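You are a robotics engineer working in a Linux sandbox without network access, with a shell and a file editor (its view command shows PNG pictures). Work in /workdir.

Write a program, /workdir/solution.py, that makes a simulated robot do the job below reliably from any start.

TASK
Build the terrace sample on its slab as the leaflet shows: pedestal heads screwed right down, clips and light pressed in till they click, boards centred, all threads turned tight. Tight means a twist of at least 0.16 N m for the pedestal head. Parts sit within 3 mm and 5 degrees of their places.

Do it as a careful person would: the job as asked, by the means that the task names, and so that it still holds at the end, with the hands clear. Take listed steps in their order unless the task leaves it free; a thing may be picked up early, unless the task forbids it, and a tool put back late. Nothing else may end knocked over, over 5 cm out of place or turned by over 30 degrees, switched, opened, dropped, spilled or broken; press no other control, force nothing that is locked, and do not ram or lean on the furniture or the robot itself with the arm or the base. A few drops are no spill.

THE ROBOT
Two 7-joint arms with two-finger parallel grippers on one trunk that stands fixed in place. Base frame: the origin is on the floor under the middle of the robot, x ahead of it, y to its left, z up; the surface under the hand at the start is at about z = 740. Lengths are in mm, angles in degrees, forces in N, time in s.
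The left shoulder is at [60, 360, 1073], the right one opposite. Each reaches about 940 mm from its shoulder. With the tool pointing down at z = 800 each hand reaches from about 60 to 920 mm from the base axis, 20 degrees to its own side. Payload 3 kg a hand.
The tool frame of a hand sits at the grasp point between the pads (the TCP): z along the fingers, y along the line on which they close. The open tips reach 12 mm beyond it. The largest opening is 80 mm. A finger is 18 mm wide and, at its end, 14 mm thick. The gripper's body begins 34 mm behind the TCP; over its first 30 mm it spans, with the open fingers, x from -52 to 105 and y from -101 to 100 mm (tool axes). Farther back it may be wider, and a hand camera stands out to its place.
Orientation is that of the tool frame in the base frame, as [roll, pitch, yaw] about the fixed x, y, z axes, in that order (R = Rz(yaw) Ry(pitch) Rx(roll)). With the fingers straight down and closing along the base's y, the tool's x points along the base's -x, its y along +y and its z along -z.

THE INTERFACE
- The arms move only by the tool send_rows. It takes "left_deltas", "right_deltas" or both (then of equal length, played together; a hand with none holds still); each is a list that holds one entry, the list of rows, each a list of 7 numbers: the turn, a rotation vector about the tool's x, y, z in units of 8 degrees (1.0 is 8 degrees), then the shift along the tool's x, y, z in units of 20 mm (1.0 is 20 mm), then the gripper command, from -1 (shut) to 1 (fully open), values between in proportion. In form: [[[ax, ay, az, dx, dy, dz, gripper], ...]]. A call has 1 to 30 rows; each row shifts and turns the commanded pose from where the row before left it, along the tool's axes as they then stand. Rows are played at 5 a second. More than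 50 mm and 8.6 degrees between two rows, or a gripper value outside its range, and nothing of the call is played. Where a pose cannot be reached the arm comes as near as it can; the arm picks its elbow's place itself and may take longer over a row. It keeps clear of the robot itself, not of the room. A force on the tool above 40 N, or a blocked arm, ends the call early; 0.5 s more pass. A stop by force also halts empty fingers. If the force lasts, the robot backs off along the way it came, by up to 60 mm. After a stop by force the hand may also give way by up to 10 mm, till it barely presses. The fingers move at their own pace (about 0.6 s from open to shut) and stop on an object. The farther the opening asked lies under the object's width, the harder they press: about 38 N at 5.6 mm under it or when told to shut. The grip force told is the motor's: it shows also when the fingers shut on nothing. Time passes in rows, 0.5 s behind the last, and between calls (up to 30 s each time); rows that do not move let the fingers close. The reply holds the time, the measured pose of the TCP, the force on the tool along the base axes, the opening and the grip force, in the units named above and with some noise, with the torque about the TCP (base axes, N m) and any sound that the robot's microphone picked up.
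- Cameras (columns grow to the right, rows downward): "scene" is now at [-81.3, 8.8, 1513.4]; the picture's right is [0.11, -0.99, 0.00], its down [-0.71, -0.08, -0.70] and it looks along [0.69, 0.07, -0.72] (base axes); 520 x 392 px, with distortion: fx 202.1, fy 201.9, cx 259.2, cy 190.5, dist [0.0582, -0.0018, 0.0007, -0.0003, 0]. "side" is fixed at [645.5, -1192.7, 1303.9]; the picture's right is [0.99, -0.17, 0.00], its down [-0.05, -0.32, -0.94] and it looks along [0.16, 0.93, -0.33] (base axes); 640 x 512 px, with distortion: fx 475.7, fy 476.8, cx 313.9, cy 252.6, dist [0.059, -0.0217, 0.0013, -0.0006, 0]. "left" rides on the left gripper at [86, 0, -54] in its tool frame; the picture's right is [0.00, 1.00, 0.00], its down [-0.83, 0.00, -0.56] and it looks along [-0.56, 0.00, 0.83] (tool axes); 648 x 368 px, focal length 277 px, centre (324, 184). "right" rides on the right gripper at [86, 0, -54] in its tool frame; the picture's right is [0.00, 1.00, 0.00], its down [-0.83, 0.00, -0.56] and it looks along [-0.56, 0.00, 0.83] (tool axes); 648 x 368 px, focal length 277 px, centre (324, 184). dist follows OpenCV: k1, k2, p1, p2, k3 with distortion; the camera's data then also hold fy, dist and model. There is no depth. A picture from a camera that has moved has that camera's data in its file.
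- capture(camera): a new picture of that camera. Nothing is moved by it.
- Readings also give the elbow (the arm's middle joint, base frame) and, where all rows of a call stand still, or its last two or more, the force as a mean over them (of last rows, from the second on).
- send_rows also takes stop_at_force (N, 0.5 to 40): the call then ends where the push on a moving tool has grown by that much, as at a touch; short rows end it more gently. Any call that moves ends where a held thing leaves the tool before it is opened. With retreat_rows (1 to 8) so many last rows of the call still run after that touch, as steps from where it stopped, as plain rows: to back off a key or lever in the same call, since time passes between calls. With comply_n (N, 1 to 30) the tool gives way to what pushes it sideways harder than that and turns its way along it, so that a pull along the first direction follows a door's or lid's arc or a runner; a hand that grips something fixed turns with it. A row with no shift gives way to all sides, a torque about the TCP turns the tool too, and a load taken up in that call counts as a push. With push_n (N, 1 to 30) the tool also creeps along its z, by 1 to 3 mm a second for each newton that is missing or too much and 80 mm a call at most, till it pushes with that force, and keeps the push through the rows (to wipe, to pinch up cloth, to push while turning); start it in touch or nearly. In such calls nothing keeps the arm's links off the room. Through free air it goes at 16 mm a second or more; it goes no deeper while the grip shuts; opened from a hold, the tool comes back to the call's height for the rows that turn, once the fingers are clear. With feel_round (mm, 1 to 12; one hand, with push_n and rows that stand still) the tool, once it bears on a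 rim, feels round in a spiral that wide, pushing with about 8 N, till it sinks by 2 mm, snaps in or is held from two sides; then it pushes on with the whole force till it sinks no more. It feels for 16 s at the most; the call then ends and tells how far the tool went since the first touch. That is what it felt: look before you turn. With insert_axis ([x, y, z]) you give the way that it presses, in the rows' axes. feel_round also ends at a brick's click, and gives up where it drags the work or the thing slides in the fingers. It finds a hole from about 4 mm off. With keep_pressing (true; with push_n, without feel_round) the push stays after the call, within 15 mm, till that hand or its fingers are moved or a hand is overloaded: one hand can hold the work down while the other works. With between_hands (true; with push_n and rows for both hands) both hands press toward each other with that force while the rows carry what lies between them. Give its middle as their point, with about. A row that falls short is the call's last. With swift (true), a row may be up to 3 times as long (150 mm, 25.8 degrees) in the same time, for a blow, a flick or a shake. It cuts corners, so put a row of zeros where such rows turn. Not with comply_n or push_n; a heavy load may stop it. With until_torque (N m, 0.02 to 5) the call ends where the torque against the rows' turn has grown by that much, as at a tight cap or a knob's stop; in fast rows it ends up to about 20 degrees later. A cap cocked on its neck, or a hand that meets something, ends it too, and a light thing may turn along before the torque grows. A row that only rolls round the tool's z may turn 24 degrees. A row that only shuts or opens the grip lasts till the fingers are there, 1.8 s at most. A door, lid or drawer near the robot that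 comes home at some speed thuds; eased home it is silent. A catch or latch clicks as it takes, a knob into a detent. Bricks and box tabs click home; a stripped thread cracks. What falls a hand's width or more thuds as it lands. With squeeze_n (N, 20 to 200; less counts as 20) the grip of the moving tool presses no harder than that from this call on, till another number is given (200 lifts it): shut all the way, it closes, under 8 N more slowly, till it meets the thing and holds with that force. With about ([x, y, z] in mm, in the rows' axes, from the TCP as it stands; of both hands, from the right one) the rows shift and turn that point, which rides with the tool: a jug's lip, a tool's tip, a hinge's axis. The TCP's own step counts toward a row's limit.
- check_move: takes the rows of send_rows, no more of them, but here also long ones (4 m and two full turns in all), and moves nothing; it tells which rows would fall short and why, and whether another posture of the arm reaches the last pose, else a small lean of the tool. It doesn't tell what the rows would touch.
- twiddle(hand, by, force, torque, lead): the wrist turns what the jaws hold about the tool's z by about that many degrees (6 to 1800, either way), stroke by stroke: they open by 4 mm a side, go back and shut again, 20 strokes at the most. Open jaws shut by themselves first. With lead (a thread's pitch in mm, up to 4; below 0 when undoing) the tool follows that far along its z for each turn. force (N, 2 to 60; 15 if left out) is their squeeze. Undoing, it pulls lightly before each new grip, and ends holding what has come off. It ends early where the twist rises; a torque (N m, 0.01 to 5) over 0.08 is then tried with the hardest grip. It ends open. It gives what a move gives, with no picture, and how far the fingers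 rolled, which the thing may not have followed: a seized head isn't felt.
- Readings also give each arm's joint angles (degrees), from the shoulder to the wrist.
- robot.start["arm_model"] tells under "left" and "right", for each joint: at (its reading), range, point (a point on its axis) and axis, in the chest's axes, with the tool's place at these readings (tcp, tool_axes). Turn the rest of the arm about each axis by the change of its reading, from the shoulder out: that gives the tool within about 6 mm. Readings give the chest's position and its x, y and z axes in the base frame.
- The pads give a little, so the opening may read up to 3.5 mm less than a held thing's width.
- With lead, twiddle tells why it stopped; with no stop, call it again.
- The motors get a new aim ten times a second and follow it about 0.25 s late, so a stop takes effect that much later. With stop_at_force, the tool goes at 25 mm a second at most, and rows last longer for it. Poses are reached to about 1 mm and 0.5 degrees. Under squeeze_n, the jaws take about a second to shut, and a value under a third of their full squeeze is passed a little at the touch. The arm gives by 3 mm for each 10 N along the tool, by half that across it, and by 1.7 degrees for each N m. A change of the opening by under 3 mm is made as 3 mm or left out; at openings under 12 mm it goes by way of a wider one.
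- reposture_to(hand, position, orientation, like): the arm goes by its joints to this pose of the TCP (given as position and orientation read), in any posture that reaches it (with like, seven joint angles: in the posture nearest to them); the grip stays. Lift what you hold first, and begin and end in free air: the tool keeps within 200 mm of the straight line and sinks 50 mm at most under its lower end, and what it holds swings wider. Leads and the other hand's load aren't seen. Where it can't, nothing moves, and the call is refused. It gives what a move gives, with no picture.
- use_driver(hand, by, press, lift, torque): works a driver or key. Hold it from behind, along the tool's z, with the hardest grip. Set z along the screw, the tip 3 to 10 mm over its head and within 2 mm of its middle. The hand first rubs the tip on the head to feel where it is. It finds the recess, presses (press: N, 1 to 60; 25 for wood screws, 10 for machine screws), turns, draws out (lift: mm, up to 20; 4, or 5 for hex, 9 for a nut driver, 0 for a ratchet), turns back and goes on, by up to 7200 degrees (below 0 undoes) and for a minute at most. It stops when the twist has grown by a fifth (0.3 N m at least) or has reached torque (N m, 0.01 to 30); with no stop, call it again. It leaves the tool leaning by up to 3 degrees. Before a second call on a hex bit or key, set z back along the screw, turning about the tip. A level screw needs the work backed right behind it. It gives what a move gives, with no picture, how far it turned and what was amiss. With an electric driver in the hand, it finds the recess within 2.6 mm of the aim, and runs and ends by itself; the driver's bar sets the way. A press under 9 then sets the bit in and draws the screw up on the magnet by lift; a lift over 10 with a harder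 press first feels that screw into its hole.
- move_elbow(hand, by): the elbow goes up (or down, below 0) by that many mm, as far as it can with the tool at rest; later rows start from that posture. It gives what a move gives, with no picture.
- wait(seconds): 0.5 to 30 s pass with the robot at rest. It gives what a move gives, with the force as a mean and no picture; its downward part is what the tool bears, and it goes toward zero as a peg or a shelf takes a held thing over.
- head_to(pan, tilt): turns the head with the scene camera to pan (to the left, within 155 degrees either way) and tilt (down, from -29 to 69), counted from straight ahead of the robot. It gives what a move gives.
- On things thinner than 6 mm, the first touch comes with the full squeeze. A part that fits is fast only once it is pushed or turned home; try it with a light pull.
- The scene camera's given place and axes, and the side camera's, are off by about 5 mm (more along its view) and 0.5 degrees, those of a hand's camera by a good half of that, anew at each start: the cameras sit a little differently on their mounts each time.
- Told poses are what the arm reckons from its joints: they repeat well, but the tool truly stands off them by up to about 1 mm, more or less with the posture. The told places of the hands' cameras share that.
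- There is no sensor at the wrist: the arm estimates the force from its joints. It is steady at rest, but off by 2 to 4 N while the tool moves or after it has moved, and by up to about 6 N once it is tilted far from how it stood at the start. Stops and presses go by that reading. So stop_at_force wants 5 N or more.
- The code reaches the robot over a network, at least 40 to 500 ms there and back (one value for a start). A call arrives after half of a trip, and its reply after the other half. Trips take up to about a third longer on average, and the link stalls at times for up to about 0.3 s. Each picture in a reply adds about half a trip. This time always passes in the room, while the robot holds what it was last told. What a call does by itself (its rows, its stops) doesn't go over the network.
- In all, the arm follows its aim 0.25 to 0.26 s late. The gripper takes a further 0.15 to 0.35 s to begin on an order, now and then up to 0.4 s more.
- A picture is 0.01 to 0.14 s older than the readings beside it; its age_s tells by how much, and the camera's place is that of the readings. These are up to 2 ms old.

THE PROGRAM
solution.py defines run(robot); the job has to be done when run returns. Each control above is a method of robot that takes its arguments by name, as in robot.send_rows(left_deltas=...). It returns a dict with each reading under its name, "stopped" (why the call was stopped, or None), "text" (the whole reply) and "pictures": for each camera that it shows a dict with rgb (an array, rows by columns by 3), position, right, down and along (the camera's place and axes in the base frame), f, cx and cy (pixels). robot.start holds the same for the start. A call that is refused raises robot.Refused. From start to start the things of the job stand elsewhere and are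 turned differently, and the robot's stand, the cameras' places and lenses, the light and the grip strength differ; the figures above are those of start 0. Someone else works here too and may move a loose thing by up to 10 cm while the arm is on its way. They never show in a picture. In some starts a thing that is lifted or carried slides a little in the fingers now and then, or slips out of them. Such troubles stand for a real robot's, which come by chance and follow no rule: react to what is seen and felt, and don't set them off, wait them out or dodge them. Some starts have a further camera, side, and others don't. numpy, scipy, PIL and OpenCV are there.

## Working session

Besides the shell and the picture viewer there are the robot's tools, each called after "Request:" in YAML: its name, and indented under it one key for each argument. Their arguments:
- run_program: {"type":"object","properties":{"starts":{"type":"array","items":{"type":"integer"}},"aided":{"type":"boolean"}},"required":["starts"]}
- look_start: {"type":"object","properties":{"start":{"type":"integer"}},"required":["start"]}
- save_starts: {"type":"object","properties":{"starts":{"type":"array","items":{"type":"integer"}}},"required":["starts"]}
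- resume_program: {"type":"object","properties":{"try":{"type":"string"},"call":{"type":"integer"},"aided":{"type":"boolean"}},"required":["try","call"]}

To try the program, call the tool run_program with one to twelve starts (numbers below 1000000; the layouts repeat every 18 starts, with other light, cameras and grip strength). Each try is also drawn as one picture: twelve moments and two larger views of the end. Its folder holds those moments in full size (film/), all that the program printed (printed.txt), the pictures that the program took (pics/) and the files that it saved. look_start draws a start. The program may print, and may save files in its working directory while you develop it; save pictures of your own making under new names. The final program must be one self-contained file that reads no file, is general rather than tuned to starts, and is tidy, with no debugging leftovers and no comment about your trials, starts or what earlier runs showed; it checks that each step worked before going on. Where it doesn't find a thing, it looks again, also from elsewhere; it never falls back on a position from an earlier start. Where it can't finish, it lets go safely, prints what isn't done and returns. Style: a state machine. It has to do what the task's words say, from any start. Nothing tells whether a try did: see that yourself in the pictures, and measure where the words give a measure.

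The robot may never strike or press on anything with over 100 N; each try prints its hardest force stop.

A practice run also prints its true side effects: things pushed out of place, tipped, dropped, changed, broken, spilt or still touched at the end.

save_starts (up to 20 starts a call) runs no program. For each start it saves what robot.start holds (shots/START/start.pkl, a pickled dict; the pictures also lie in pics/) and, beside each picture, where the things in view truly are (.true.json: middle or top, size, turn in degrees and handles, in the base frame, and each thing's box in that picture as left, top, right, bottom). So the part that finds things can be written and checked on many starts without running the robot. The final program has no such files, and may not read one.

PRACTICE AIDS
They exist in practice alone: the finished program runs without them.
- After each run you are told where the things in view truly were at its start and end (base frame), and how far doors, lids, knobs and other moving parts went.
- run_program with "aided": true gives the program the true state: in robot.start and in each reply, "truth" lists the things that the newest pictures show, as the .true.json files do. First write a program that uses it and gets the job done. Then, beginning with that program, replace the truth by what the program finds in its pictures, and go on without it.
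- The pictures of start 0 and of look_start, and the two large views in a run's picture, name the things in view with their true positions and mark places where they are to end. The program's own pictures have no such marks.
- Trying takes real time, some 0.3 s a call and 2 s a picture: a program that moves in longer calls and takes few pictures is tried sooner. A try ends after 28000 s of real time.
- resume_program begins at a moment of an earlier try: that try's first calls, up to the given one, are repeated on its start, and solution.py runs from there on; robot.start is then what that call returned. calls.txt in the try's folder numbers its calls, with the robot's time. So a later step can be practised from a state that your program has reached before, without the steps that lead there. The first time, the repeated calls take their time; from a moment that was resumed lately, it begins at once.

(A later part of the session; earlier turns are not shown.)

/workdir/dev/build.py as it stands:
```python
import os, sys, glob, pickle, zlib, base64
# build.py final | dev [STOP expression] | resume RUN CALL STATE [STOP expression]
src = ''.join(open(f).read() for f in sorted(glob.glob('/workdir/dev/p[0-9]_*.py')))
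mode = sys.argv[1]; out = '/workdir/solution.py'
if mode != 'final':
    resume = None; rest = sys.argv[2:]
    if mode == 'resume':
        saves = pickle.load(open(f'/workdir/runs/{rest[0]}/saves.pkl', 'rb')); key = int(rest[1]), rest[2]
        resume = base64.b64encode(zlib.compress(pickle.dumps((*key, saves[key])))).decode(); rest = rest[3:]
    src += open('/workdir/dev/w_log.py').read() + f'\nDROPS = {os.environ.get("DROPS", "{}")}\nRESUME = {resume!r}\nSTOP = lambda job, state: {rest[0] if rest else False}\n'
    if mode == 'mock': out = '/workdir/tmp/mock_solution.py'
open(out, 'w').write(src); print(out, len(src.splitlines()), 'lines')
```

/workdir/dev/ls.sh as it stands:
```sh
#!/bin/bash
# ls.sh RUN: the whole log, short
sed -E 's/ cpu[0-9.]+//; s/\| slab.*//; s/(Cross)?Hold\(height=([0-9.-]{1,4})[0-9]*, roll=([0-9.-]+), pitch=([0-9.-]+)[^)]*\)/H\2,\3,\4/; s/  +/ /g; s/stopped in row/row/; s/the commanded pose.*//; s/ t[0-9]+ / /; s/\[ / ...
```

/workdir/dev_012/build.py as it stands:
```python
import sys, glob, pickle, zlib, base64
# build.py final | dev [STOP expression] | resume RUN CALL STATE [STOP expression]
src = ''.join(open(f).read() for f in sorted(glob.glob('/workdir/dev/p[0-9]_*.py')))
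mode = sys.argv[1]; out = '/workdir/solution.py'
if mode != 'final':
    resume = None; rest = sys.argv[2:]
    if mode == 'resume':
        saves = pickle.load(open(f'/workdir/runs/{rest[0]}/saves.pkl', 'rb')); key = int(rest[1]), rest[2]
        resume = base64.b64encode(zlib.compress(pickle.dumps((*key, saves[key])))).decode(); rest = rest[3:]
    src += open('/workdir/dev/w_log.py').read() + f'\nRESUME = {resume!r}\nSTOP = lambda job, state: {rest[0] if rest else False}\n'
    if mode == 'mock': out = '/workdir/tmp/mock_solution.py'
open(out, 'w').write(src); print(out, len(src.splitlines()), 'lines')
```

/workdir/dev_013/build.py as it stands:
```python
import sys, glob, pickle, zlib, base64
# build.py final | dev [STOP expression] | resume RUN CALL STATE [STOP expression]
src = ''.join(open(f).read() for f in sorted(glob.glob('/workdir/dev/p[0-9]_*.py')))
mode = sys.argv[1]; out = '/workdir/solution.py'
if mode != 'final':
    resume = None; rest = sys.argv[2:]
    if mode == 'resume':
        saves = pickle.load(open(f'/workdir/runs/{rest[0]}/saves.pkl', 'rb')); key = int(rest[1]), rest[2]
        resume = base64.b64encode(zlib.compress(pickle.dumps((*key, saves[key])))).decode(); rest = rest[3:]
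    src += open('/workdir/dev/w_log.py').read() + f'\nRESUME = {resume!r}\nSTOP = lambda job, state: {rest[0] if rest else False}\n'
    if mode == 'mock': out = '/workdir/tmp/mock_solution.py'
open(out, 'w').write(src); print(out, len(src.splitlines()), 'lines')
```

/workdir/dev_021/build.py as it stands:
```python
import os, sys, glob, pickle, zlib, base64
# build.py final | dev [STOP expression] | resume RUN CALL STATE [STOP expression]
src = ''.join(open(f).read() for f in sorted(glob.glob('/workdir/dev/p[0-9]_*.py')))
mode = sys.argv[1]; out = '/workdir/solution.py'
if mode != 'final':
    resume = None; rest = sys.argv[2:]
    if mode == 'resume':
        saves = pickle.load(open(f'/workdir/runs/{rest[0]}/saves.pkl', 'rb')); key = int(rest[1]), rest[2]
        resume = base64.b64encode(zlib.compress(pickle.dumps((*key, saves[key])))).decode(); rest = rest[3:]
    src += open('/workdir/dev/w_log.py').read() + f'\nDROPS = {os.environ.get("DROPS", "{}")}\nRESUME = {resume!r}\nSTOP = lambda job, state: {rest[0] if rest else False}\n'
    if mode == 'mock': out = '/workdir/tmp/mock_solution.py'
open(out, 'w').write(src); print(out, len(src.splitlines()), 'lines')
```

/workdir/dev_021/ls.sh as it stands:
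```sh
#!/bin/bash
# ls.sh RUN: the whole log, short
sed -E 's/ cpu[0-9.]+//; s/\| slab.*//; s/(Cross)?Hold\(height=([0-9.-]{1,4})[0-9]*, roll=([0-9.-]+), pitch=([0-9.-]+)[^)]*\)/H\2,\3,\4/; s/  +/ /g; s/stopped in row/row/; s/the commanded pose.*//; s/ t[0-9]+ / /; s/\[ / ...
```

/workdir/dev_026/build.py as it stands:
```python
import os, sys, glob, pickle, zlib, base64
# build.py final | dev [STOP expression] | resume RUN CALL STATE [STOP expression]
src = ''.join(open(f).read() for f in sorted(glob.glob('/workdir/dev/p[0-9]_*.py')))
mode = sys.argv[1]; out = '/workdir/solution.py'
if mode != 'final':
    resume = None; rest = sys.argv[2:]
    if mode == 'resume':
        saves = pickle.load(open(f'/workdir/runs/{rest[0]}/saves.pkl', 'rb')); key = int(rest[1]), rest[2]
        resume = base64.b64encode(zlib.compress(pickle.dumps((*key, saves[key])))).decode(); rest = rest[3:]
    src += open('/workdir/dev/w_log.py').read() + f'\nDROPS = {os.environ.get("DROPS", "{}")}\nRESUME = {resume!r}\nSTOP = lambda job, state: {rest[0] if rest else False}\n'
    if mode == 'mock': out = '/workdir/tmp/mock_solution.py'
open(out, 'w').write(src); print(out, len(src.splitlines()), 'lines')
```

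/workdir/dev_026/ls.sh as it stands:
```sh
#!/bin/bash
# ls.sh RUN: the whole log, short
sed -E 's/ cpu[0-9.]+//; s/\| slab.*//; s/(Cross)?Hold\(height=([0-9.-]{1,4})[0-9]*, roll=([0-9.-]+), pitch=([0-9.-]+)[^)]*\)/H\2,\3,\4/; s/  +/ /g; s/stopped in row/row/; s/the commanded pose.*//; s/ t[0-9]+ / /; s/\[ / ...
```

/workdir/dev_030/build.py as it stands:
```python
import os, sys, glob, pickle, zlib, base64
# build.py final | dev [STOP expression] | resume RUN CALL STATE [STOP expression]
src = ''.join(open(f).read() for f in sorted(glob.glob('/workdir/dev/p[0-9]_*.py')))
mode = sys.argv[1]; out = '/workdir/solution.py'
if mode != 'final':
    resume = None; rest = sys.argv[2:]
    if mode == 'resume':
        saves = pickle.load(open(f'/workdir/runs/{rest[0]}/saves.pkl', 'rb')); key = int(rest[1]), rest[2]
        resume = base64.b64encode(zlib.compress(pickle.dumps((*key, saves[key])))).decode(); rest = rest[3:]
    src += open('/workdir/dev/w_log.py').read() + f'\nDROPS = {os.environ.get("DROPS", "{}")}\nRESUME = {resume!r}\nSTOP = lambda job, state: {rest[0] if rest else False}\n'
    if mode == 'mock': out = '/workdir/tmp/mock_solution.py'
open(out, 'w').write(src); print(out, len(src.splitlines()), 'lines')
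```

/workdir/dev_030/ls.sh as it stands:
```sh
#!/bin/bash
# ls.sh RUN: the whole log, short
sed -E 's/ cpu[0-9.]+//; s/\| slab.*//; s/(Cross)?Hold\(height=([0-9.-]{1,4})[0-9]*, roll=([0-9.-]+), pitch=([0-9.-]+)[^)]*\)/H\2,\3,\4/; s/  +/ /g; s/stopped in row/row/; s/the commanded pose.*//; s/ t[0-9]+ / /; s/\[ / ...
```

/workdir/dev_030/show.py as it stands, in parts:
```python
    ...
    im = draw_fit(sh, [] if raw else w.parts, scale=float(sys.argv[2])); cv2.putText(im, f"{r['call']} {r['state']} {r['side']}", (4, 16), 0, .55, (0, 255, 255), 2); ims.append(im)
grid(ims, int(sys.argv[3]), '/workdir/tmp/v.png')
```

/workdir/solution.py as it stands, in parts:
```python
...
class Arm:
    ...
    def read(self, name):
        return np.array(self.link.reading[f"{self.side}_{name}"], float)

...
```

```bash
cd /workdir && dev/ls.sh 035_start9 | head -34 | cut -c1-125
```

```text
[431] CHOOSE>SIGHT seat16 left board [568.1 371.7 739.7] H8,0.0,0.0 turn 0 cost 5 
[431] SIGHT>GRASP board [567.9 371.6 739.5] err [-0.1 -0.4 -0.1] dyaw 0.4 tilt 0.0/0
 ! practice drop at [680.7, 196.4, 910.9]
CARRY: the board left the fingers
[443] FIND_FALLEN>CHOOSE board [684.9 233.1 807.8] err [-0.8 -0.1 0.1] dyaw 0.1 tilt 26.2/25 
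[455] CHOOSE>SIGHT seat16 left board [684.9 233.1 807.8] H8,0.0,0.0 turn 180 cost 5 
[455] SIGHT>GRASP board [685. 233.1 807.3] err [-0.7 -0.1 -0.4] dyaw 0.1 tilt 26.1/25
[476] CHECK>CHOOSE board [759.8 51.3 834.7] err [-0.2 -0.7 -0.9] dyaw 0.2 tilt 0.0/0 
[478] CHOOSE>SIGHT seat17 left board [660. 358.1 739.4] H8,0.0,0.0 turn 180 cost 5 
[478] SIGHT>GRASP board [660. 358.6 739.2] err [0. -0.4 -0.4] dyaw -0.2 tilt 0.0/0
 ! practice drop at [684.4, 358.8, 834.1]
CARRY: the board left the fingers
[490] FIND_FALLEN>CHOOSE board [667.9 356.3 737.8] err [-0.1 -0.7 -1.8] dyaw -0.4 tilt 0.0/0 
[502] CHOOSE>SIGHT seat17 left board [667.9 356.3 737.8] H8,0.0,0.0 turn 0 cost 5 
[502] SIGHT>GRASP board [668.1 356.3 737.7] err [0.1 -0.7 -1.9] dyaw -0.3 tilt 0.0/0
[518] CHECK>CHOOSE board [629.6 71.8 834.8] err [-0.4 -1.2 -0.8] dyaw -0.5 tilt 0.0/0 
[520] CHOOSE>SIGHT seat18 left drilled board [766.9 363.5 739.1] H13,0.0,0.0 turn 0 cost 17 
[520] SIGHT>GRASP drilled board [766.6 363.5 739. ] err [-0.4 -0.5 -0.6] dyaw 0.4 tilt 0.0/0
 ! practice drop at [691.2, 218.3, 917.2]
CARRY: the drilled board left the fingers
[531] FIND_FALLEN>CHOOSE drilled board [727.3 288.1 747.3] err [-1. -1.2 -1.4] dyaw -0.0 tilt 5.7/4 
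[543] CHOOSE>SIGHT seat18 left drilled board [727.3 288.1 747.3] H13,0.0,0.0 turn 0 cost 17 
[543] SIGHT>GRASP drilled board [727.6 288.1 747.1] err [-0.9 -1.2 -1.6] dyaw 0.0 tilt 5.1/4
[562] CHECK>CHOOSE drilled board [694.4 63.2 835.1] err [-0.6 -0.8 -0.5] dyaw -0.4 tilt 0.0/0 
[564] CHOOSE>SIGHT seat19 right light [599.6 -298.8 751.3] H1.5,0,0 turn 30 cost 0 
[564] SIGHT>GRASP light [600.7 -296.6 751.2] err [-0.3 -0.6 -3.4] tilt 0.0/0
[576] LOWER>PRESS off [0.9 0.1 0.2] F[2.4 -0.1 2.9]
[585] CHECK>CHOOSE light [693.7 61.9 855.6] err [-1.3 -1.1 -3. ] tilt 0.0/0 
[587] CHOOSE>RETURN_SLAB
[587] RETURN_SLAB>CENTRE
[587] CENTRE>PARK 
[598] PARK>DONE
```

```bash
cd /workdir && python3 dev/build.py final && awk 'length>124{print FILENAME": "FNR": "length}' solution.py; python3 -m pyflakes solution.py 2>&1 | head; python3 -c "import ast;ast.parse(open('solution.py').read());print('parses')"; grep -n "open(\|truth\|pickle\|DEV" solution.py | head; ls runs | sed -E 's/.*_start//' | sort -nu | tr '\n' ' '; cp solution.py solution_036.py
```

```text
/workdir/solution.py 1808 lines
python3.13: No module named pyflakes
parses
0 1 2 3 4 5 6 7 8 9 10 11 12 13 14 15 16 17 108 109 110 111 112 113 114 115 116 117 118 119 120 121 122 123 124 125 
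```

Request:
run_program:
  starts: [200,201,202,203,204,205,206,207,208,209]

```text
start 200: the program ran to its end; ended at 942 s after 577 calls; force stops 0; side effects: none; picture: runs/036_start200/film.png
truly, at the start (base frame, mm): pedestal slab middle [736.0, 67.0, 766.0], turned -87.0 degrees; joist pad middle [706.0, -293.0, 744.0], turned -79.0 degrees; joist pad middle [661.0, -375.0, 744.0], turned -97.0 degrees; joist pad middle [777.0, -294.0, 744.0], turned -115.0 degrees; joist pad middle [812.0, -383.0, 744.0], turned -81.0 degrees; aluminium joist middle [854.0, 420.0, 752.0], turned 11.0 degrees; aluminium joist middle [855.0, -225.0, 752.0], turned -2.0 degrees; reeded teak board middle [594.0, 373.0, 750.0], turned -92.0 degrees; drilled teak board middle [769.0, 378.0, 750.0], turned -90.0 degrees; reeded teak board middle [679.0, 396.0, 750.0], turned -92.0 degrees; pedestal head middle [712.0, -116.0, 766.0], turned -92.0 degrees; pedestal head middle [709.0, -194.0, 766.0], turned -94.0 degrees; pedestal head middle [785.0, -130.0, 766.0], turned -90.0 degrees; pedestal head middle [783.0, -207.0, 766.0], turned -93.0 degrees; board clip middle [583.0, -144.0, 754.0], turned -87.0 degrees; board clip middle [586.0, -192.0, 754.0], turned -87.0 degrees
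truly, at the end (base frame, mm): pedestal slab middle [716.0, 65.0, 766.0], turned -89.0 degrees; joist pad middle [627.0, 143.0, 807.0], turned -48.0 degrees; joist pad middle [805.0, -14.0, 807.0], turned -65.0 degrees; joist pad middle [629.0, -17.0, 807.0], turned -99.0 degrees; joist pad middle [803.0, 146.0, 807.0], turned -50.0 degrees; aluminium joist middle [717.0, -15.0, 823.0], turned 91.0 degrees; aluminium joist middle [714.0, 144.0, 823.0], turned 91.0 degrees; reeded teak board middle [781.0, 66.0, 846.0], turned -89.0 degrees; drilled teak board middle [715.0, 65.0, 846.0], turned -89.0 degrees; reeded teak board middle [650.0, 63.0, 846.0], turned -89.0 degrees; pedestal head middle [627.0, 143.0, 804.0], turned -60.0 degrees; pedestal head middle [806.0, -14.0, 804.0], turned -90.0 degrees; pedestal head middle [630.0, -17.0, 804.0], turned -76.0 degrees; pedestal head middle [803.0, 146.0, 804.0], turned -60.0 degrees; board clip middle [714.0, 144.0, 837.0], turned -70.0 degrees; board clip middle [780.0, 145.0, 837.0], turned -71.0 degrees
SIGHT: the head isn't where it was

start 201: the program ran to its end; ended at 935 s after 563 calls; force stops 0; side effects: none; picture: runs/036_start201/film.png
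truly, at the start (base frame, mm): pedestal slab middle [708.0, 61.0, 766.0], turned -91.0 degrees; joist pad middle [715.0, -288.0, 744.0], turned -83.0 degrees; joist pad middle [706.0, -365.0, 744.0], turned -97.0 degrees; joist pad middle [790.0, -296.0, 744.0], turned -87.0 degrees; joist pad middle [795.0, -371.0, 744.0], turned -82.0 degrees; aluminium joist middle [868.0, 398.0, 752.0], turned 2.0 degrees; aluminium joist middle [893.0, -236.0, 752.0], turned 11.0 degrees; reeded teak board middle [577.0, 337.0, 750.0], turned -92.0 degrees; drilled teak board middle [765.0, 377.0, 750.0], turned -84.0 degrees; reeded teak board middle [667.0, 411.0, 750.0], turned -90.0 degrees; pedestal head middle [711.0, -122.0, 766.0], turned -81.0 degrees; pedestal head middle [706.0, -200.0, 766.0], turned -79.0 degrees; pedestal head middle [808.0, -119.0, 766.0], turned -93.0 degrees; pedestal head middle [783.0, -215.0, 766.0], turned -105.0 degrees; board clip middle [576.0, -168.0, 754.0], turned -95.0 degrees; board clip middle [571.0, -216.0, 754.0], turned -95.0 degrees
truly, at the end (base frame, mm): pedestal slab middle [683.0, 61.0, 766.0], turned -92.0 degrees; joist pad middle [768.0, -22.0, 807.0], turned -69.0 degrees; joist pad middle [592.0, -16.0, 807.0], turned -47.0 degrees; joist pad middle [774.0, 137.0, 807.0], turned -44.0 degrees; joist pad middle [598.0, 143.0, 807.0], turned -39.0 degrees; aluminium joist middle [685.0, 140.0, 823.0], turned 88.0 degrees; aluminium joist middle [680.0, -19.0, 823.0], turned -92.0 degrees; reeded teak board middle [749.0, 59.0, 846.0], turned -92.0 degrees; drilled teak board middle [683.0, 60.0, 846.0], turned -92.0 degrees; reeded teak board middle [617.0, 62.0, 846.0], turned -92.0 degrees; pedestal head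 middle [774.0, 138.0, 804.0], turned -41.0 degrees; pedestal head middle [598.0, 144.0, 804.0], turned -36.0 degrees; pedestal head middle [593.0, -16.0, 804.0], turned -156.0 degrees; pedestal head middle [769.0, -22.0, 804.0], turned -75.0 degrees; board clip middle [685.0, 140.0, 837.0], turned -68.0 degrees; board clip middle [614.0, -17.0, 837.0], turned -67.0 degrees
LOWER: the head doesn't go into its place

start 202: the program ran to its end; ended at 1078 s after 563 calls; force stops 1, the hardest at 40 N; side effects: none; picture: runs/036_start202/film.png
truly, at the start (base frame, mm): pedestal slab middle [740.0, 82.0, 766.0], turned -87.0 degrees; joist pad middle [721.0, -293.0, 744.0], turned -93.0 degrees; joist pad middle [590.0, -385.0, 744.0], turned -94.0 degrees; joist pad middle [780.0, -290.0, 744.0], turned -90.0 degrees; joist pad middle [668.0, -392.0, 744.0], turned -84.0 degrees; aluminium joist middle [857.0, 349.0, 752.0], turned -8.0 degrees; aluminium joist middle [932.0, -217.0, 752.0], turned 16.0 degrees; reeded teak board middle [583.0, 406.0, 750.0], turned -92.0 degrees; drilled teak board middle [770.0, 370.0, 750.0], turned -90.0 degrees; reeded teak board middle [686.0, 389.0, 750.0], turned -89.0 degrees; pedestal head middle [702.0, -142.0, 766.0], turned -85.0 degrees; pedestal head middle [704.0, -220.0, 766.0], turned -98.0 degrees; pedestal head middle [787.0, -137.0, 766.0], turned -86.0 degrees; pedestal head middle [789.0, -223.0, 766.0], turned -94.0 degrees; board clip middle [571.0, -155.0, 754.0], turned -87.0 degrees; board clip middle [574.0, -203.0, 754.0], turned -87.0 degrees
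truly, at the end (base frame, mm): pedestal slab middle [721.0, 83.0, 766.0], turned -89.0 degrees; joist pad middle [630.0, 159.0, 807.0], turned -62.0 degrees; joist pad middle [806.0, 165.0, 807.0], turned -64.0 degrees; joist pad middle [634.0, 0.0, 807.0], turned -74.0 degrees; joist pad middle [810.0, 5.0, 807.0], turned -52.0 degrees; aluminium joist middle [718.0, 162.0, 823.0], turned 91.0 degrees; aluminium joist middle [722.0, 3.0, 823.0], turned -89.0 degrees; reeded teak board middle [654.0, 81.0, 846.0], turned -88.0 degrees; drilled teak board middle [719.0, 83.0, 846.0], turned -88.0 degrees; reeded teak board middle [785.0, 84.0, 846.0], turned -89.0 degrees; pedestal head middle [807.0, 165.0, 804.0], turned -53.0 degrees; pedestal head middle [631.0, 160.0, 804.0], turned -57.0 degrees; pedestal head middle [635.0, 0.0, 804.0], turned -52.0 degrees; pedestal head middle [811.0, 5.0, 804.0], turned -66.0 degrees; marker light middle [719.0, 83.0, 858.0], turned -54.0 degrees; clip holder middle [601.0, -233.0, 746.0], turned -87.0 degrees
RELEASE: the left arm was stopped: stopped in row 1 (left hand): the force on the tool passed its limit at 40 N (the readings are from after the stop); the commanded pose is now the measured one

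start 203: the program ran to its end; ended at 1057 s after 600 calls; force stops 0; side effects: none; picture: runs/036_start203/film.png
truly, at the start (base frame, mm): pedestal slab middle [738.0, 57.0, 766.0], turned -89.0 degrees; joist pad middle [689.0, -286.0, 744.0], turned -85.0 degrees; joist pad middle [593.0, -388.0, 744.0], turned -77.0 degrees; joist pad middle [754.0, -299.0, 744.0], turned -84.0 degrees; joist pad middle [685.0, -358.0, 744.0], turned -105.0 degrees; aluminium joist middle [941.0, 368.0, 752.0], turned -36.0 degrees; aluminium joist middle [855.0, -242.0, 752.0], turned 1.0 degrees; reeded teak board middle [566.0, 365.0, 750.0], turned -90.0 degrees; drilled teak board middle [784.0, 333.0, 750.0], turned -84.0 degrees; reeded teak board middle [643.0, 390.0, 750.0], turned -88.0 degrees; pedestal head middle [710.0, -123.0, 766.0], turned -92.0 degrees; pedestal head middle [694.0, -217.0, 766.0], turned -85.0 degrees; pedestal head middle [788.0, -133.0, 766.0], turned -88.0 degrees; pedestal head middle [781.0, -219.0, 766.0], turned -94.0 degrees; board clip middle [576.0, -122.0, 754.0], turned -88.0 degrees; board clip middle [577.0, -170.0, 754.0], turned -88.0 degrees
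truly, at the end (base frame, mm): pedestal slab middle [720.0, 57.0, 766.0], turned -90.0 degrees; joist pad middle [807.0, -23.0, 807.0], turned -69.0 degrees; joist pad middle [807.0, 137.0, 807.0], turned -43.0 degrees; joist pad middle [631.0, 136.0, 807.0], turned -50.0 degrees; joist pad middle [631.0, -23.0, 807.0], turned -75.0 degrees; aluminium joist middle [719.0, -22.0, 823.0], turned -90.0 degrees; aluminium joist middle [719.0, 136.0, 823.0], turned 90.0 degrees; reeded teak board middle [784.0, 57.0, 846.0], turned -90.0 degrees; drilled teak board middle [718.0, 57.0, 846.0], turned -90.0 degrees; reeded teak board middle [653.0, 57.0, 846.0], turned -90.0 degrees; pedestal head middle [632.0, 137.0, 804.0], turned -2.0 degrees; pedestal head middle [807.0, 137.0, 804.0], turned -90.0 degrees; pedestal head middle [808.0, -23.0, 804.0], turned -60.0 degrees; pedestal head middle [632.0, -23.0, 804.0], turned -60.0 degrees; board clip middle [653.0, 136.0, 837.0], turned -73.0 degrees; board clip middle [785.0, 136.0, 837.0], turned -73.0 degrees
SIGHT: the head isn't where it was
GRASP: a finger met something beside the head

start 204: the program ran to its end; ended at 984 s after 554 calls; force stops 0; side effects: none; picture: runs/036_start204/film.png
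truly, at the start (base frame, mm): pedestal slab middle [754.0, 62.0, 766.0], turned -92.0 degrees; joist pad middle [711.0, -299.0, 744.0], turned -80.0 degrees; joist pad middle [590.0, -365.0, 744.0], turned -87.0 degrees; joist pad middle [802.0, -291.0, 744.0], turned -95.0 degrees; joist pad middle [798.0, -388.0, 744.0], turned -120.0 degrees; aluminium joist middle [851.0, 410.0, 752.0], turned -1.0 degrees; aluminium joist middle [891.0, -260.0, 752.0], turned -18.0 degrees; reeded teak board middle [572.0, 361.0, 750.0], turned -91.0 degrees; drilled teak board middle [761.0, 358.0, 750.0], turned -93.0 degrees; reeded teak board middle [663.0, 391.0, 750.0], turned -96.0 degrees; pedestal head middle [696.0, -130.0, 766.0], turned -101.0 degrees; pedestal head middle [689.0, -224.0, 766.0], turned -86.0 degrees; pedestal head middle [795.0, -122.0, 766.0], turned -86.0 degrees; pedestal head middle [793.0, -215.0, 766.0], turned -94.0 degrees; board clip middle [568.0, -135.0, 754.0], turned -95.0 degrees; board clip middle [564.0, -183.0, 754.0], turned -95.0 degrees
truly, at the end (base frame, mm): pedestal slab middle [737.0, 59.0, 766.0], turned -93.0 degrees; joist pad middle [653.0, 143.0, 807.0], turned -52.0 degrees; joist pad middle [644.0, -16.0, 807.0], turned -60.0 degrees; joist pad middle [828.0, 135.0, 807.0], turned -53.0 degrees; joist pad middle [820.0, -25.0, 807.0], turned -94.0 degrees; aluminium joist middle [740.0, 138.0, 823.0], turned 87.0 degrees; aluminium joist middle [732.0, -20.0, 823.0], turned -93.0 degrees; reeded teak board middle [801.0, 56.0, 846.0], turned -93.0 degrees; drilled teak board middle [735.0, 59.0, 846.0], turned -93.0 degrees; reeded teak board middle [670.0, 62.0, 846.0], turned -93.0 degrees; pedestal head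 middle [829.0, 135.0, 804.0], turned -63.0 degrees; pedestal head middle [653.0, 143.0, 804.0], turned -42.0 degrees; pedestal head middle [645.0, -16.0, 804.0], turned -70.0 degrees; pedestal head middle [821.0, -25.0, 804.0], turned -71.0 degrees; marker light middle [735.0, 59.0, 858.0], turned -66.0 degrees; clip holder middle [587.0, -215.0, 746.0], turned -95.0 degrees

start 205: the program ran to its end; ended at 1263 s after 594 calls; force stops 0; side effects: none; picture: runs/036_start205/film.png
truly, at the start (base frame, mm): pedestal slab middle [739.0, 75.0, 766.0], turned -96.0 degrees; joist pad middle [696.0, -297.0, 744.0], turned -94.0 degrees; joist pad middle [715.0, -360.0, 744.0], turned -83.0 degrees; joist pad middle [778.0, -292.0, 744.0], turned -88.0 degrees; joist pad middle [840.0, -386.0, 744.0], turned -87.0 degrees; aluminium joist middle [861.0, 417.0, 752.0], turned -13.0 degrees; aluminium joist middle [864.0, -240.0, 752.0], turned 0.0 degrees; reeded teak board middle [572.0, 380.0, 750.0], turned -88.0 degrees; drilled teak board middle [756.0, 368.0, 750.0], turned -89.0 degrees; reeded teak board middle [671.0, 393.0, 750.0], turned -89.0 degrees; pedestal head middle [701.0, -142.0, 766.0], turned -97.0 degrees; pedestal head middle [714.0, -225.0, 766.0], turned -85.0 degrees; pedestal head middle [780.0, -121.0, 766.0], turned -83.0 degrees; pedestal head middle [795.0, -220.0, 766.0], turned -95.0 degrees; board clip middle [589.0, -151.0, 754.0], turned -93.0 degrees; board clip middle [586.0, -199.0, 754.0], turned -93.0 degrees
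truly, at the end (base frame, mm): pedestal slab middle [719.0, 71.0, 766.0], turned -97.0 degrees; joist pad middle [797.0, -18.0, 807.0], turned -100.0 degrees; joist pad middle [641.0, 161.0, 807.0], turned -30.0 degrees; joist pad middle [816.0, 141.0, 807.0], turned -50.0 degrees; joist pad middle [622.0, 3.0, 807.0], turned -43.0 degrees; aluminium joist middle [709.0, -7.0, 823.0], turned 83.0 degrees; aluminium joist middle [728.0, 150.0, 823.0], turned 83.0 degrees; reeded teak board middle [783.0, 63.0, 846.0], turned -97.0 degrees; drilled teak board middle [718.0, 72.0, 846.0], turned -97.0 degrees; reeded teak board middle [653.0, 79.0, 846.0], turned -96.0 degrees; pedestal head middle [816.0, 140.0, 804.0], turned -71.0 degrees; pedestal head middle [641.0, 161.0, 804.0], turned -35.0 degrees; pedestal head middle [623.0, 2.0, 804.0], turned -65.0 degrees; pedestal head middle [797.0, -18.0, 804.0], turned -75.0 degrees; marker light middle [718.0, 72.0, 858.0], turned -73.0 degrees; clip holder middle [608.0, -233.0, 746.0], turned -93.0 degrees
CARRY: the right arm was stopped: stopped in row 4 (right hand): the held thing left the tool; the commanded pose is now the measured one

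start 206: the program ran to its end; ended at 1082 s after 558 calls; force stops 0; side effects: none; picture: runs/036_start206/film.png
truly, at the start (base frame, mm): pedestal slab middle [726.0, 75.0, 766.0], turned -94.0 degrees; joist pad middle [708.0, -270.0, 744.0], turned -76.0 degrees; joist pad middle [677.0, -352.0, 744.0], turned -105.0 degrees; joist pad middle [770.0, -277.0, 744.0], turned -87.0 degrees; joist pad middle [826.0, -401.0, 744.0], turned -58.0 degrees; aluminium joist middle [860.0, 387.0, 752.0], turned 4.0 degrees; aluminium joist middle [891.0, -251.0, 752.0], turned -25.0 degrees; reeded teak board middle [583.0, 381.0, 750.0], turned -83.0 degrees; drilled teak board middle [761.0, 362.0, 750.0], turned -88.0 degrees; reeded teak board middle [680.0, 365.0, 750.0], turned -90.0 degrees; pedestal head middle [713.0, -126.0, 766.0], turned -91.0 degrees; pedestal head middle [712.0, -195.0, 766.0], turned -93.0 degrees; pedestal head middle [789.0, -124.0, 766.0], turned -89.0 degrees; pedestal head middle [785.0, -203.0, 766.0], turned -86.0 degrees; board clip middle [564.0, -124.0, 754.0], turned -85.0 degrees; board clip middle [568.0, -171.0, 754.0], turned -85.0 degrees
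truly, at the end (base frame, mm): pedestal slab middle [707.0, 74.0, 766.0], turned -95.0 degrees; joist pad middle [801.0, 147.0, 807.0], turned -36.0 degrees; joist pad middle [613.0, 2.0, 807.0], turned -64.0 degrees; joist pad middle [625.0, 161.0, 807.0], turned -47.0 degrees; joist pad middle [788.0, -12.0, 807.0], turned -32.0 degrees; aluminium joist middle [700.0, -5.0, 823.0], turned 85.0 degrees; aluminium joist middle [713.0, 153.0, 823.0], turned 85.0 degrees; reeded teak board middle [772.0, 69.0, 846.0], turned -95.0 degrees; drilled teak board middle [706.0, 75.0, 846.0], turned -95.0 degrees; reeded teak board middle [641.0, 80.0, 846.0], turned -94.0 degrees; pedestal head middle [801.0, 147.0, 804.0], turned -65.0 degrees; pedestal head middle [626.0, 161.0, 804.0], turned -39.0 degrees; pedestal head middle [613.0, 2.0, 804.0], turned -60.0 degrees; pedestal head middle [789.0, -12.0, 804.0], turned -57.0 degrees; marker light middle [706.0, 75.0, 858.0], turned -59.0 degrees; clip holder middle [595.0, -201.0, 746.0], turned -85.0 degrees
GRASP: a finger met something beside the joist
SIGHT: the joist isn't where it was

start 207: the program ran to its end; ended at 646 s after 327 calls; force stops 0; side effects: none; picture: runs/036_start207/film.png
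truly, at the start (base frame, mm): pedestal slab middle [716.0, 63.0, 766.0], turned -98.0 degrees; joist pad middle [698.0, -282.0, 744.0], turned -91.0 degrees; joist pad middle [643.0, -376.0, 744.0], turned -78.0 degrees; joist pad middle [768.0, -291.0, 744.0], turned -100.0 degrees; joist pad middle [725.0, -383.0, 744.0], turned -104.0 degrees; aluminium joist middle [842.0, 392.0, 752.0], turned 2.0 degrees; aluminium joist middle [876.0, -260.0, 752.0], turned 10.0 degrees; reeded teak board middle [568.0, 373.0, 750.0], turned -92.0 degrees; drilled teak board middle [765.0, 364.0, 750.0], turned -90.0 degrees; reeded teak board middle [660.0, 359.0, 750.0], turned -95.0 degrees; pedestal head middle [715.0, -143.0, 766.0], turned -90.0 degrees; pedestal head middle [693.0, -217.0, 766.0], turned -95.0 degrees; pedestal head middle [794.0, -132.0, 766.0], turned -87.0 degrees; pedestal head middle [769.0, -219.0, 766.0], turned -85.0 degrees; board clip middle [566.0, -148.0, 754.0], turned -86.0 degrees; board clip middle [569.0, -196.0, 754.0], turned -86.0 degrees
truly, at the end (base frame, mm): pedestal slab middle [702.0, 63.0, 766.0], turned -99.0 degrees; joist pad middle [801.0, 129.0, 807.0], turned -54.0 degrees; joist pad middle [627.0, 154.0, 807.0], turned -27.0 degrees; joist pad middle [602.0, -4.0, 807.0], turned -79.0 degrees; joist pad middle [777.0, -30.0, 807.0], turned -67.0 degrees; aluminium joist middle [842.0, 392.0, 752.0], turned 2.0 degrees; aluminium joist middle [694.0, 53.0, 767.0], turned 81.0 degrees; reeded teak board middle [568.0, 373.0, 750.0], turned -92.0 degrees; drilled teak board middle [765.0, 364.0, 750.0], turned -90.0 degrees; reeded teak board middle [660.0, 359.0, 750.0], turned -95.0 degrees; pedestal head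 middle [801.0, 129.0, 804.0], turned -66.0 degrees; pedestal head middle [627.0, 155.0, 804.0], turned -40.0 degrees; pedestal head middle [603.0, -4.0, 804.0], turned -78.0 degrees; pedestal head middle [777.0, -30.0, 804.0], turned -52.0 degrees; board clip middle [566.0, -148.0, 754.0], turned -86.0 degrees; board clip middle [569.0, -196.0, 754.0], turned -86.0 degrees
LOWER: the right hand has no room at the joist's place
CARRY: the right hand has no room at the joist's place
CARRY: the right hand has no room at the joist's place
CARRY: the right hand has no room at the joist's place
CARRY: the right hand has no room at the joist's place
CARRY: the right hand has no room at the joist's place
CARRY: the right hand has no room at the joist's place
CARRY: the right hand has no room at the joist's place
CARRY: the right hand has no room at the joist's place
CARRY: the right hand has no room at the joist's place
CARRY: the right hand has no room at the joist's place
CARRY: the right hand has no room at the joist's place
CARRY: the right hand has no room at the joist's place
CARRY: the right hand has no room at the joist's place
Not done: joist, joist, clip, clip, clip, clip, clip, clip, board, board, drilled board, light
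GIVE_UP: the right hand has no room at the joist's place

start 208: the program ran to its end; ended at 996 s after 620 calls; force stops 4, the hardest at 40 N; side effects: none; picture: runs/036_start208/film.png
truly, at the start (base frame, mm): pedestal slab middle [741.0, 61.0, 766.0], turned -90.0 degrees; joist pad middle [714.0, -294.0, 744.0], turned -119.0 degrees; joist pad middle [672.0, -397.0, 744.0], turned -99.0 degrees; joist pad middle [792.0, -296.0, 744.0], turned -94.0 degrees; joist pad middle [757.0, -364.0, 744.0], turned -92.0 degrees; aluminium joist middle [903.0, 398.0, 752.0], turned -22.0 degrees; aluminium joist middle [863.0, -245.0, 752.0], turned -3.0 degrees; reeded teak board middle [584.0, 403.0, 750.0], turned -88.0 degrees; drilled teak board middle [764.0, 342.0, 750.0], turned -88.0 degrees; reeded teak board middle [671.0, 341.0, 750.0], turned -93.0 degrees; pedestal head middle [700.0, -125.0, 766.0], turned -84.0 degrees; pedestal head middle [702.0, -206.0, 766.0], turned -101.0 degrees; pedestal head middle [795.0, -144.0, 766.0], turned -89.0 degrees; pedestal head middle [776.0, -221.0, 766.0], turned -88.0 degrees; board clip middle [588.0, -127.0, 754.0], turned -93.0 degrees; board clip middle [586.0, -175.0, 754.0], turned -93.0 degrees
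truly, at the end (base frame, mm): pedestal slab middle [722.0, 60.0, 766.0], turned -91.0 degrees; joist pad middle [811.0, 137.0, 807.0], turned -74.0 degrees; joist pad middle [807.0, -22.0, 807.0], turned -70.0 degrees; joist pad middle [632.0, -17.0, 807.0], turned -65.0 degrees; joist pad middle [636.0, 141.0, 807.0], turned -49.0 degrees; aluminium joist middle [719.0, -19.0, 823.0], turned -91.0 degrees; aluminium joist middle [723.0, 139.0, 823.0], turned 89.0 degrees; reeded teak board middle [655.0, 61.0, 846.0], turned -91.0 degrees; drilled teak board middle [721.0, 60.0, 846.0], turned -91.0 degrees; reeded teak board middle [787.0, 58.0, 846.0], turned -91.0 degrees; pedestal head middle [812.0, 138.0, 804.0], turned -68.0 degrees; pedestal head middle [636.0, 142.0, 804.0], turned -54.0 degrees; pedestal head middle [632.0, -18.0, 804.0], turned -74.0 degrees; pedestal head middle [808.0, -22.0, 804.0], turned -58.0 degrees; board clip middle [657.0, 141.0, 837.0], turned -75.0 degrees; board clip middle [723.0, 139.0, 837.0], turned -70.0 degrees
CARRY: the joist left the fingers
RELEASE: the right arm was stopped: stopped in row 1 (right hand): the force on the tool passed its limit at 40 N (the readings are from after the stop); the commanded pose is now the measured one
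RECOVER: the right arm was stopped: stopped in row 1 (right hand): the force on the tool passed its limit at 40 N (the readings are from after the stop); the commanded pose is now the measured one

start 209: the program ran to its end; ended at 973 s after 597 calls; force stops 1, the hardest at 40 N; side effects: none; picture: runs/036_start209/film.png
truly, at the start (base frame, mm): pedestal slab middle [744.0, 54.0, 766.0], turned -93.0 degrees; joist pad middle [696.0, -276.0, 744.0], turned -91.0 degrees; joist pad middle [643.0, -363.0, 744.0], turned -100.0 degrees; joist pad middle [715.0, -336.0, 744.0], turned -93.0 degrees; joist pad middle [782.0, -392.0, 744.0], turned -102.0 degrees; aluminium joist middle [852.0, 416.0, 752.0], turned -9.0 degrees; aluminium joist middle [855.0, -253.0, 752.0], turned 4.0 degrees; reeded teak board middle [570.0, 384.0, 750.0], turned -90.0 degrees; drilled teak board middle [763.0, 349.0, 750.0], turned -90.0 degrees; reeded teak board middle [661.0, 358.0, 750.0], turned -96.0 degrees; pedestal head middle [690.0, -134.0, 766.0], turned -99.0 degrees; pedestal head middle [709.0, -211.0, 766.0], turned -87.0 degrees; pedestal head middle [780.0, -143.0, 766.0], turned -84.0 degrees; pedestal head middle [785.0, -213.0, 766.0], turned -90.0 degrees; board clip middle [574.0, -135.0, 754.0], turned -96.0 degrees; board clip middle [569.0, -182.0, 754.0], turned -96.0 degrees
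truly, at the end (base frame, mm): pedestal slab middle [727.0, 52.0, 766.0], turned -94.0 degrees; joist pad middle [644.0, 137.0, 807.0], turned -94.0 degrees; joist pad middle [819.0, 126.0, 807.0], turned -29.0 degrees; joist pad middle [633.0, -22.0, 807.0], turned -52.0 degrees; joist pad middle [809.0, -33.0, 807.0], turned -75.0 degrees; aluminium joist middle [731.0, 131.0, 823.0], turned 86.0 degrees; aluminium joist middle [721.0, -27.0, 823.0], turned -94.0 degrees; reeded teak board middle [791.0, 49.0, 846.0], turned -94.0 degrees; drilled teak board middle [725.0, 52.0, 846.0], turned -94.0 degrees; reeded teak board middle [660.0, 56.0, 846.0], turned -94.0 degrees; pedestal head middle [634.0, -22.0, 804.0], turned -42.0 degrees; pedestal head middle [820.0, 126.0, 804.0], turned 17.0 degrees; pedestal head middle [810.0, -33.0, 804.0], turned -76.0 degrees; pedestal head middle [644.0, 138.0, 804.0], turned -48.0 degrees; board clip middle [797.0, 127.0, 837.0], turned -70.0 degrees; board clip middle [731.0, 131.0, 837.0], turned -71.0 degrees
SIGHT: the head isn't where it was
GRASP: the right arm was stopped: stopped in row 1 (right hand): the force on the tool passed its limit at 40 N (the readings are from after the stop); the commanded pose is now the measured one
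```

```bash
cd /workdir && cat > dev/ends.py <<'E'
"""ends.py RUNPREFIX: montage of the last hand pictures of each try -> tmp/v.png"""
import sys, glob, cv2, numpy as np
tiles=[]
for d in sorted(glob.glob(f'/workdir/runs/{sys.argv[1]}_start*')):
    f=sorted(glob.glob(d+'/pics/*.png')+glob.glob(d+'/pics/*.jpg'))[-1]
    im=cv2.imread(f)[40:340,124:524]
    cv2.putText(im,d.split('start')[-1],(4,20),0,0.7,(0,255,255),2); tiles.append(im)
while len(tiles)%4: tiles.append(0*tiles[0])
cv2.imwrite('/workdir/tmp/v.png',np.vstack([np.hstack(tiles[i:i+4]) for i in range(0,len(tiles),4)]))
E
python3 dev/ends.py 036; ls runs/036_start207 runs/036_start207/pics | tail -12
```

```text
310_right.json
310_right.png
312_right.json
312_right.png
319_right.json
319_right.png
327_right.json
327_right.png
329_right.json
329_right.png
336_right.json
336_right.png
```

View /workdir/tmp/v.png

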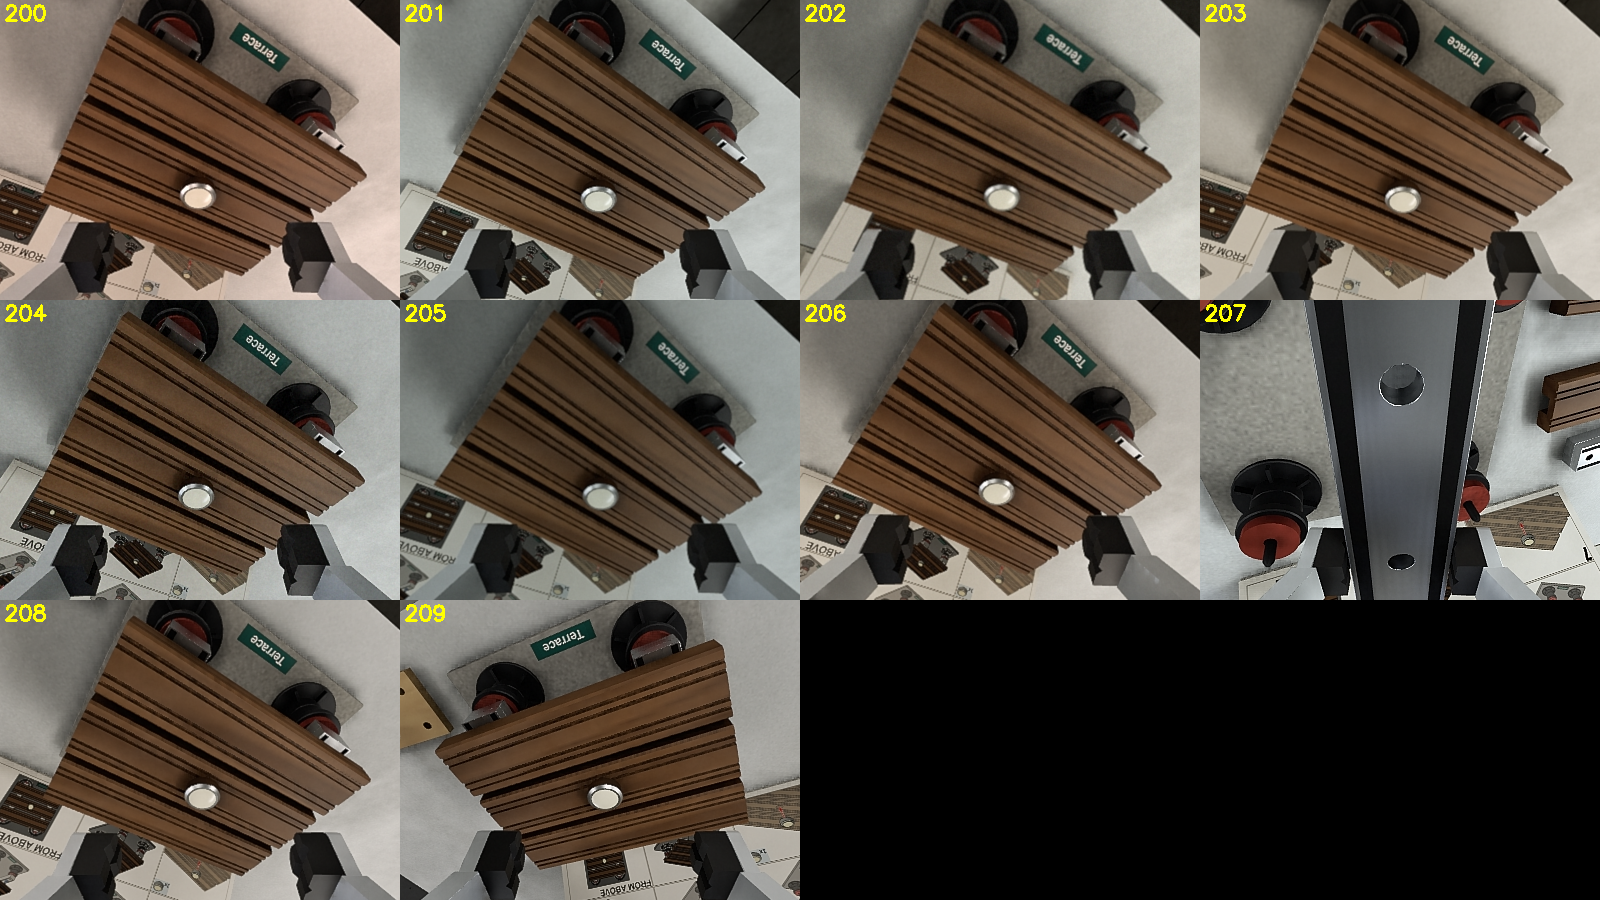

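```bash
cd /workdir && python3 dev/build.py dev "job.visits[State.RECOVER, job.seat] > 3 or (job.seat and job.seats.index(job.seat) > 9)"; sed -n '/def fit_in_hand/,/def review/p' dev/p5_world.py | head -3; ls runs/036_start207/pics | tail -24 | grep png | tr '\n' ' '; cat runs/036_start207/pics/336_right.json | head -c 600
```

```text
/workdir/solution.py 1949 lines
    def fit_in_hand(self, shot, part):
        """Where a held part is: as it was grasped, unless the picture shows that it has slid or rolled in the fingers."""
        others = [other for other in self.parts if other is not part]
275_left.png 278_right.png 286_right.png 293_right.png 295_right.png 303_right.png 310_right.png 312_right.png 319_right.png 327_right.png 329_right.png 336_right.png {"position": [614.7, 55.3, 959.5], "right": [0.1433, 0.9586, 0.2459], "down": [0.7969, -0.2591, 0.5458], "along": [0.5869, 0.1177, -0.8011], "f": 277.1, "cx": 324.0, "cy": 184.0, "age_s": 0.07}
```

Request:
run_program:
  starts: [207]
  aided: true

```text
start 207: the program ran to its end; ended at 576 s after 298 calls; force stops 0; side effects: terrace joist1 is still touched; picture: runs/037_start207/film.png
truly, at the start (base frame, mm): pedestal slab middle [716.0, 63.0, 766.0], turned -98.0 degrees; joist pad middle [698.0, -282.0, 744.0], turned -91.0 degrees; joist pad middle [643.0, -376.0, 744.0], turned -78.0 degrees; joist pad middle [768.0, -291.0, 744.0], turned -100.0 degrees; joist pad middle [725.0, -383.0, 744.0], turned -104.0 degrees; aluminium joist middle [842.0, 392.0, 752.0], turned 2.0 degrees; aluminium joist middle [876.0, -260.0, 752.0], turned 10.0 degrees; reeded teak board middle [568.0, 373.0, 750.0], turned -92.0 degrees; drilled teak board middle [765.0, 364.0,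 750.0], turned -90.0 degrees; reeded teak board middle [660.0, 359.0, 750.0], turned -95.0 degrees; pedestal head middle [715.0, -143.0, 766.0], turned -90.0 degrees; pedestal head middle [693.0, -217.0, 766.0], turned -95.0 degrees; pedestal head middle [794.0, -132.0, 766.0], turned -87.0 degrees; pedestal head middle [769.0, -219.0, 766.0], turned -85.0 degrees; board clip middle [566.0, -148.0, 754.0], turned -86.0 degrees; board clip middle [569.0, -196.0, 754.0], turned -86.0 degrees
truly, at the end (base frame, mm): pedestal slab middle [698.0, 63.0, 766.0], turned -99.0 degrees; joist pad middle [797.0, 130.0, 807.0], turned -55.0 degrees; joist pad middle [623.0, 155.0, 807.0], turned -27.0 degrees; joist pad middle [599.0, -3.0, 807.0], turned -79.0 degrees; joist pad middle [773.0, -30.0, 807.0], turned -67.0 degrees; aluminium joist middle [842.0, 392.0, 752.0], turned 2.0 degrees; aluminium joist middle [698.0, 62.0, 1014.0], turned 82.0 degrees; reeded teak board middle [568.0, 373.0, 750.0], turned -92.0 degrees; drilled teak board middle [765.0, 364.0, 750.0], turned -90.0 degrees; reeded teak board middle [660.0, 359.0, 750.0], turned -95.0 degrees; pedestal head middle [797.0, 129.0, 804.0], turned -71.0 degrees; pedestal head middle [773.0, -29.0, 804.0], turned -76.0 degrees; pedestal head middle [599.0, -3.0, 804.0], turned -62.0 degrees; pedestal head middle [623.0, 156.0, 804.0], turned -29.0 degrees; board clip middle [566.0, -148.0, 754.0], turned -86.0 degrees; board clip middle [569.0, -196.0, 754.0], turned -86.0 degrees
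81 log lines; last: [296] t576 RECOVER>CARRY cpu0.0
SIGHT: the head isn't where it was
LOWER: the right hand has no room at the joist's place
CARRY: the right hand has no room at the joist's place
CARRY: the right hand has no room at the joist's place
CARRY: the right hand has no room at the joist's place
```

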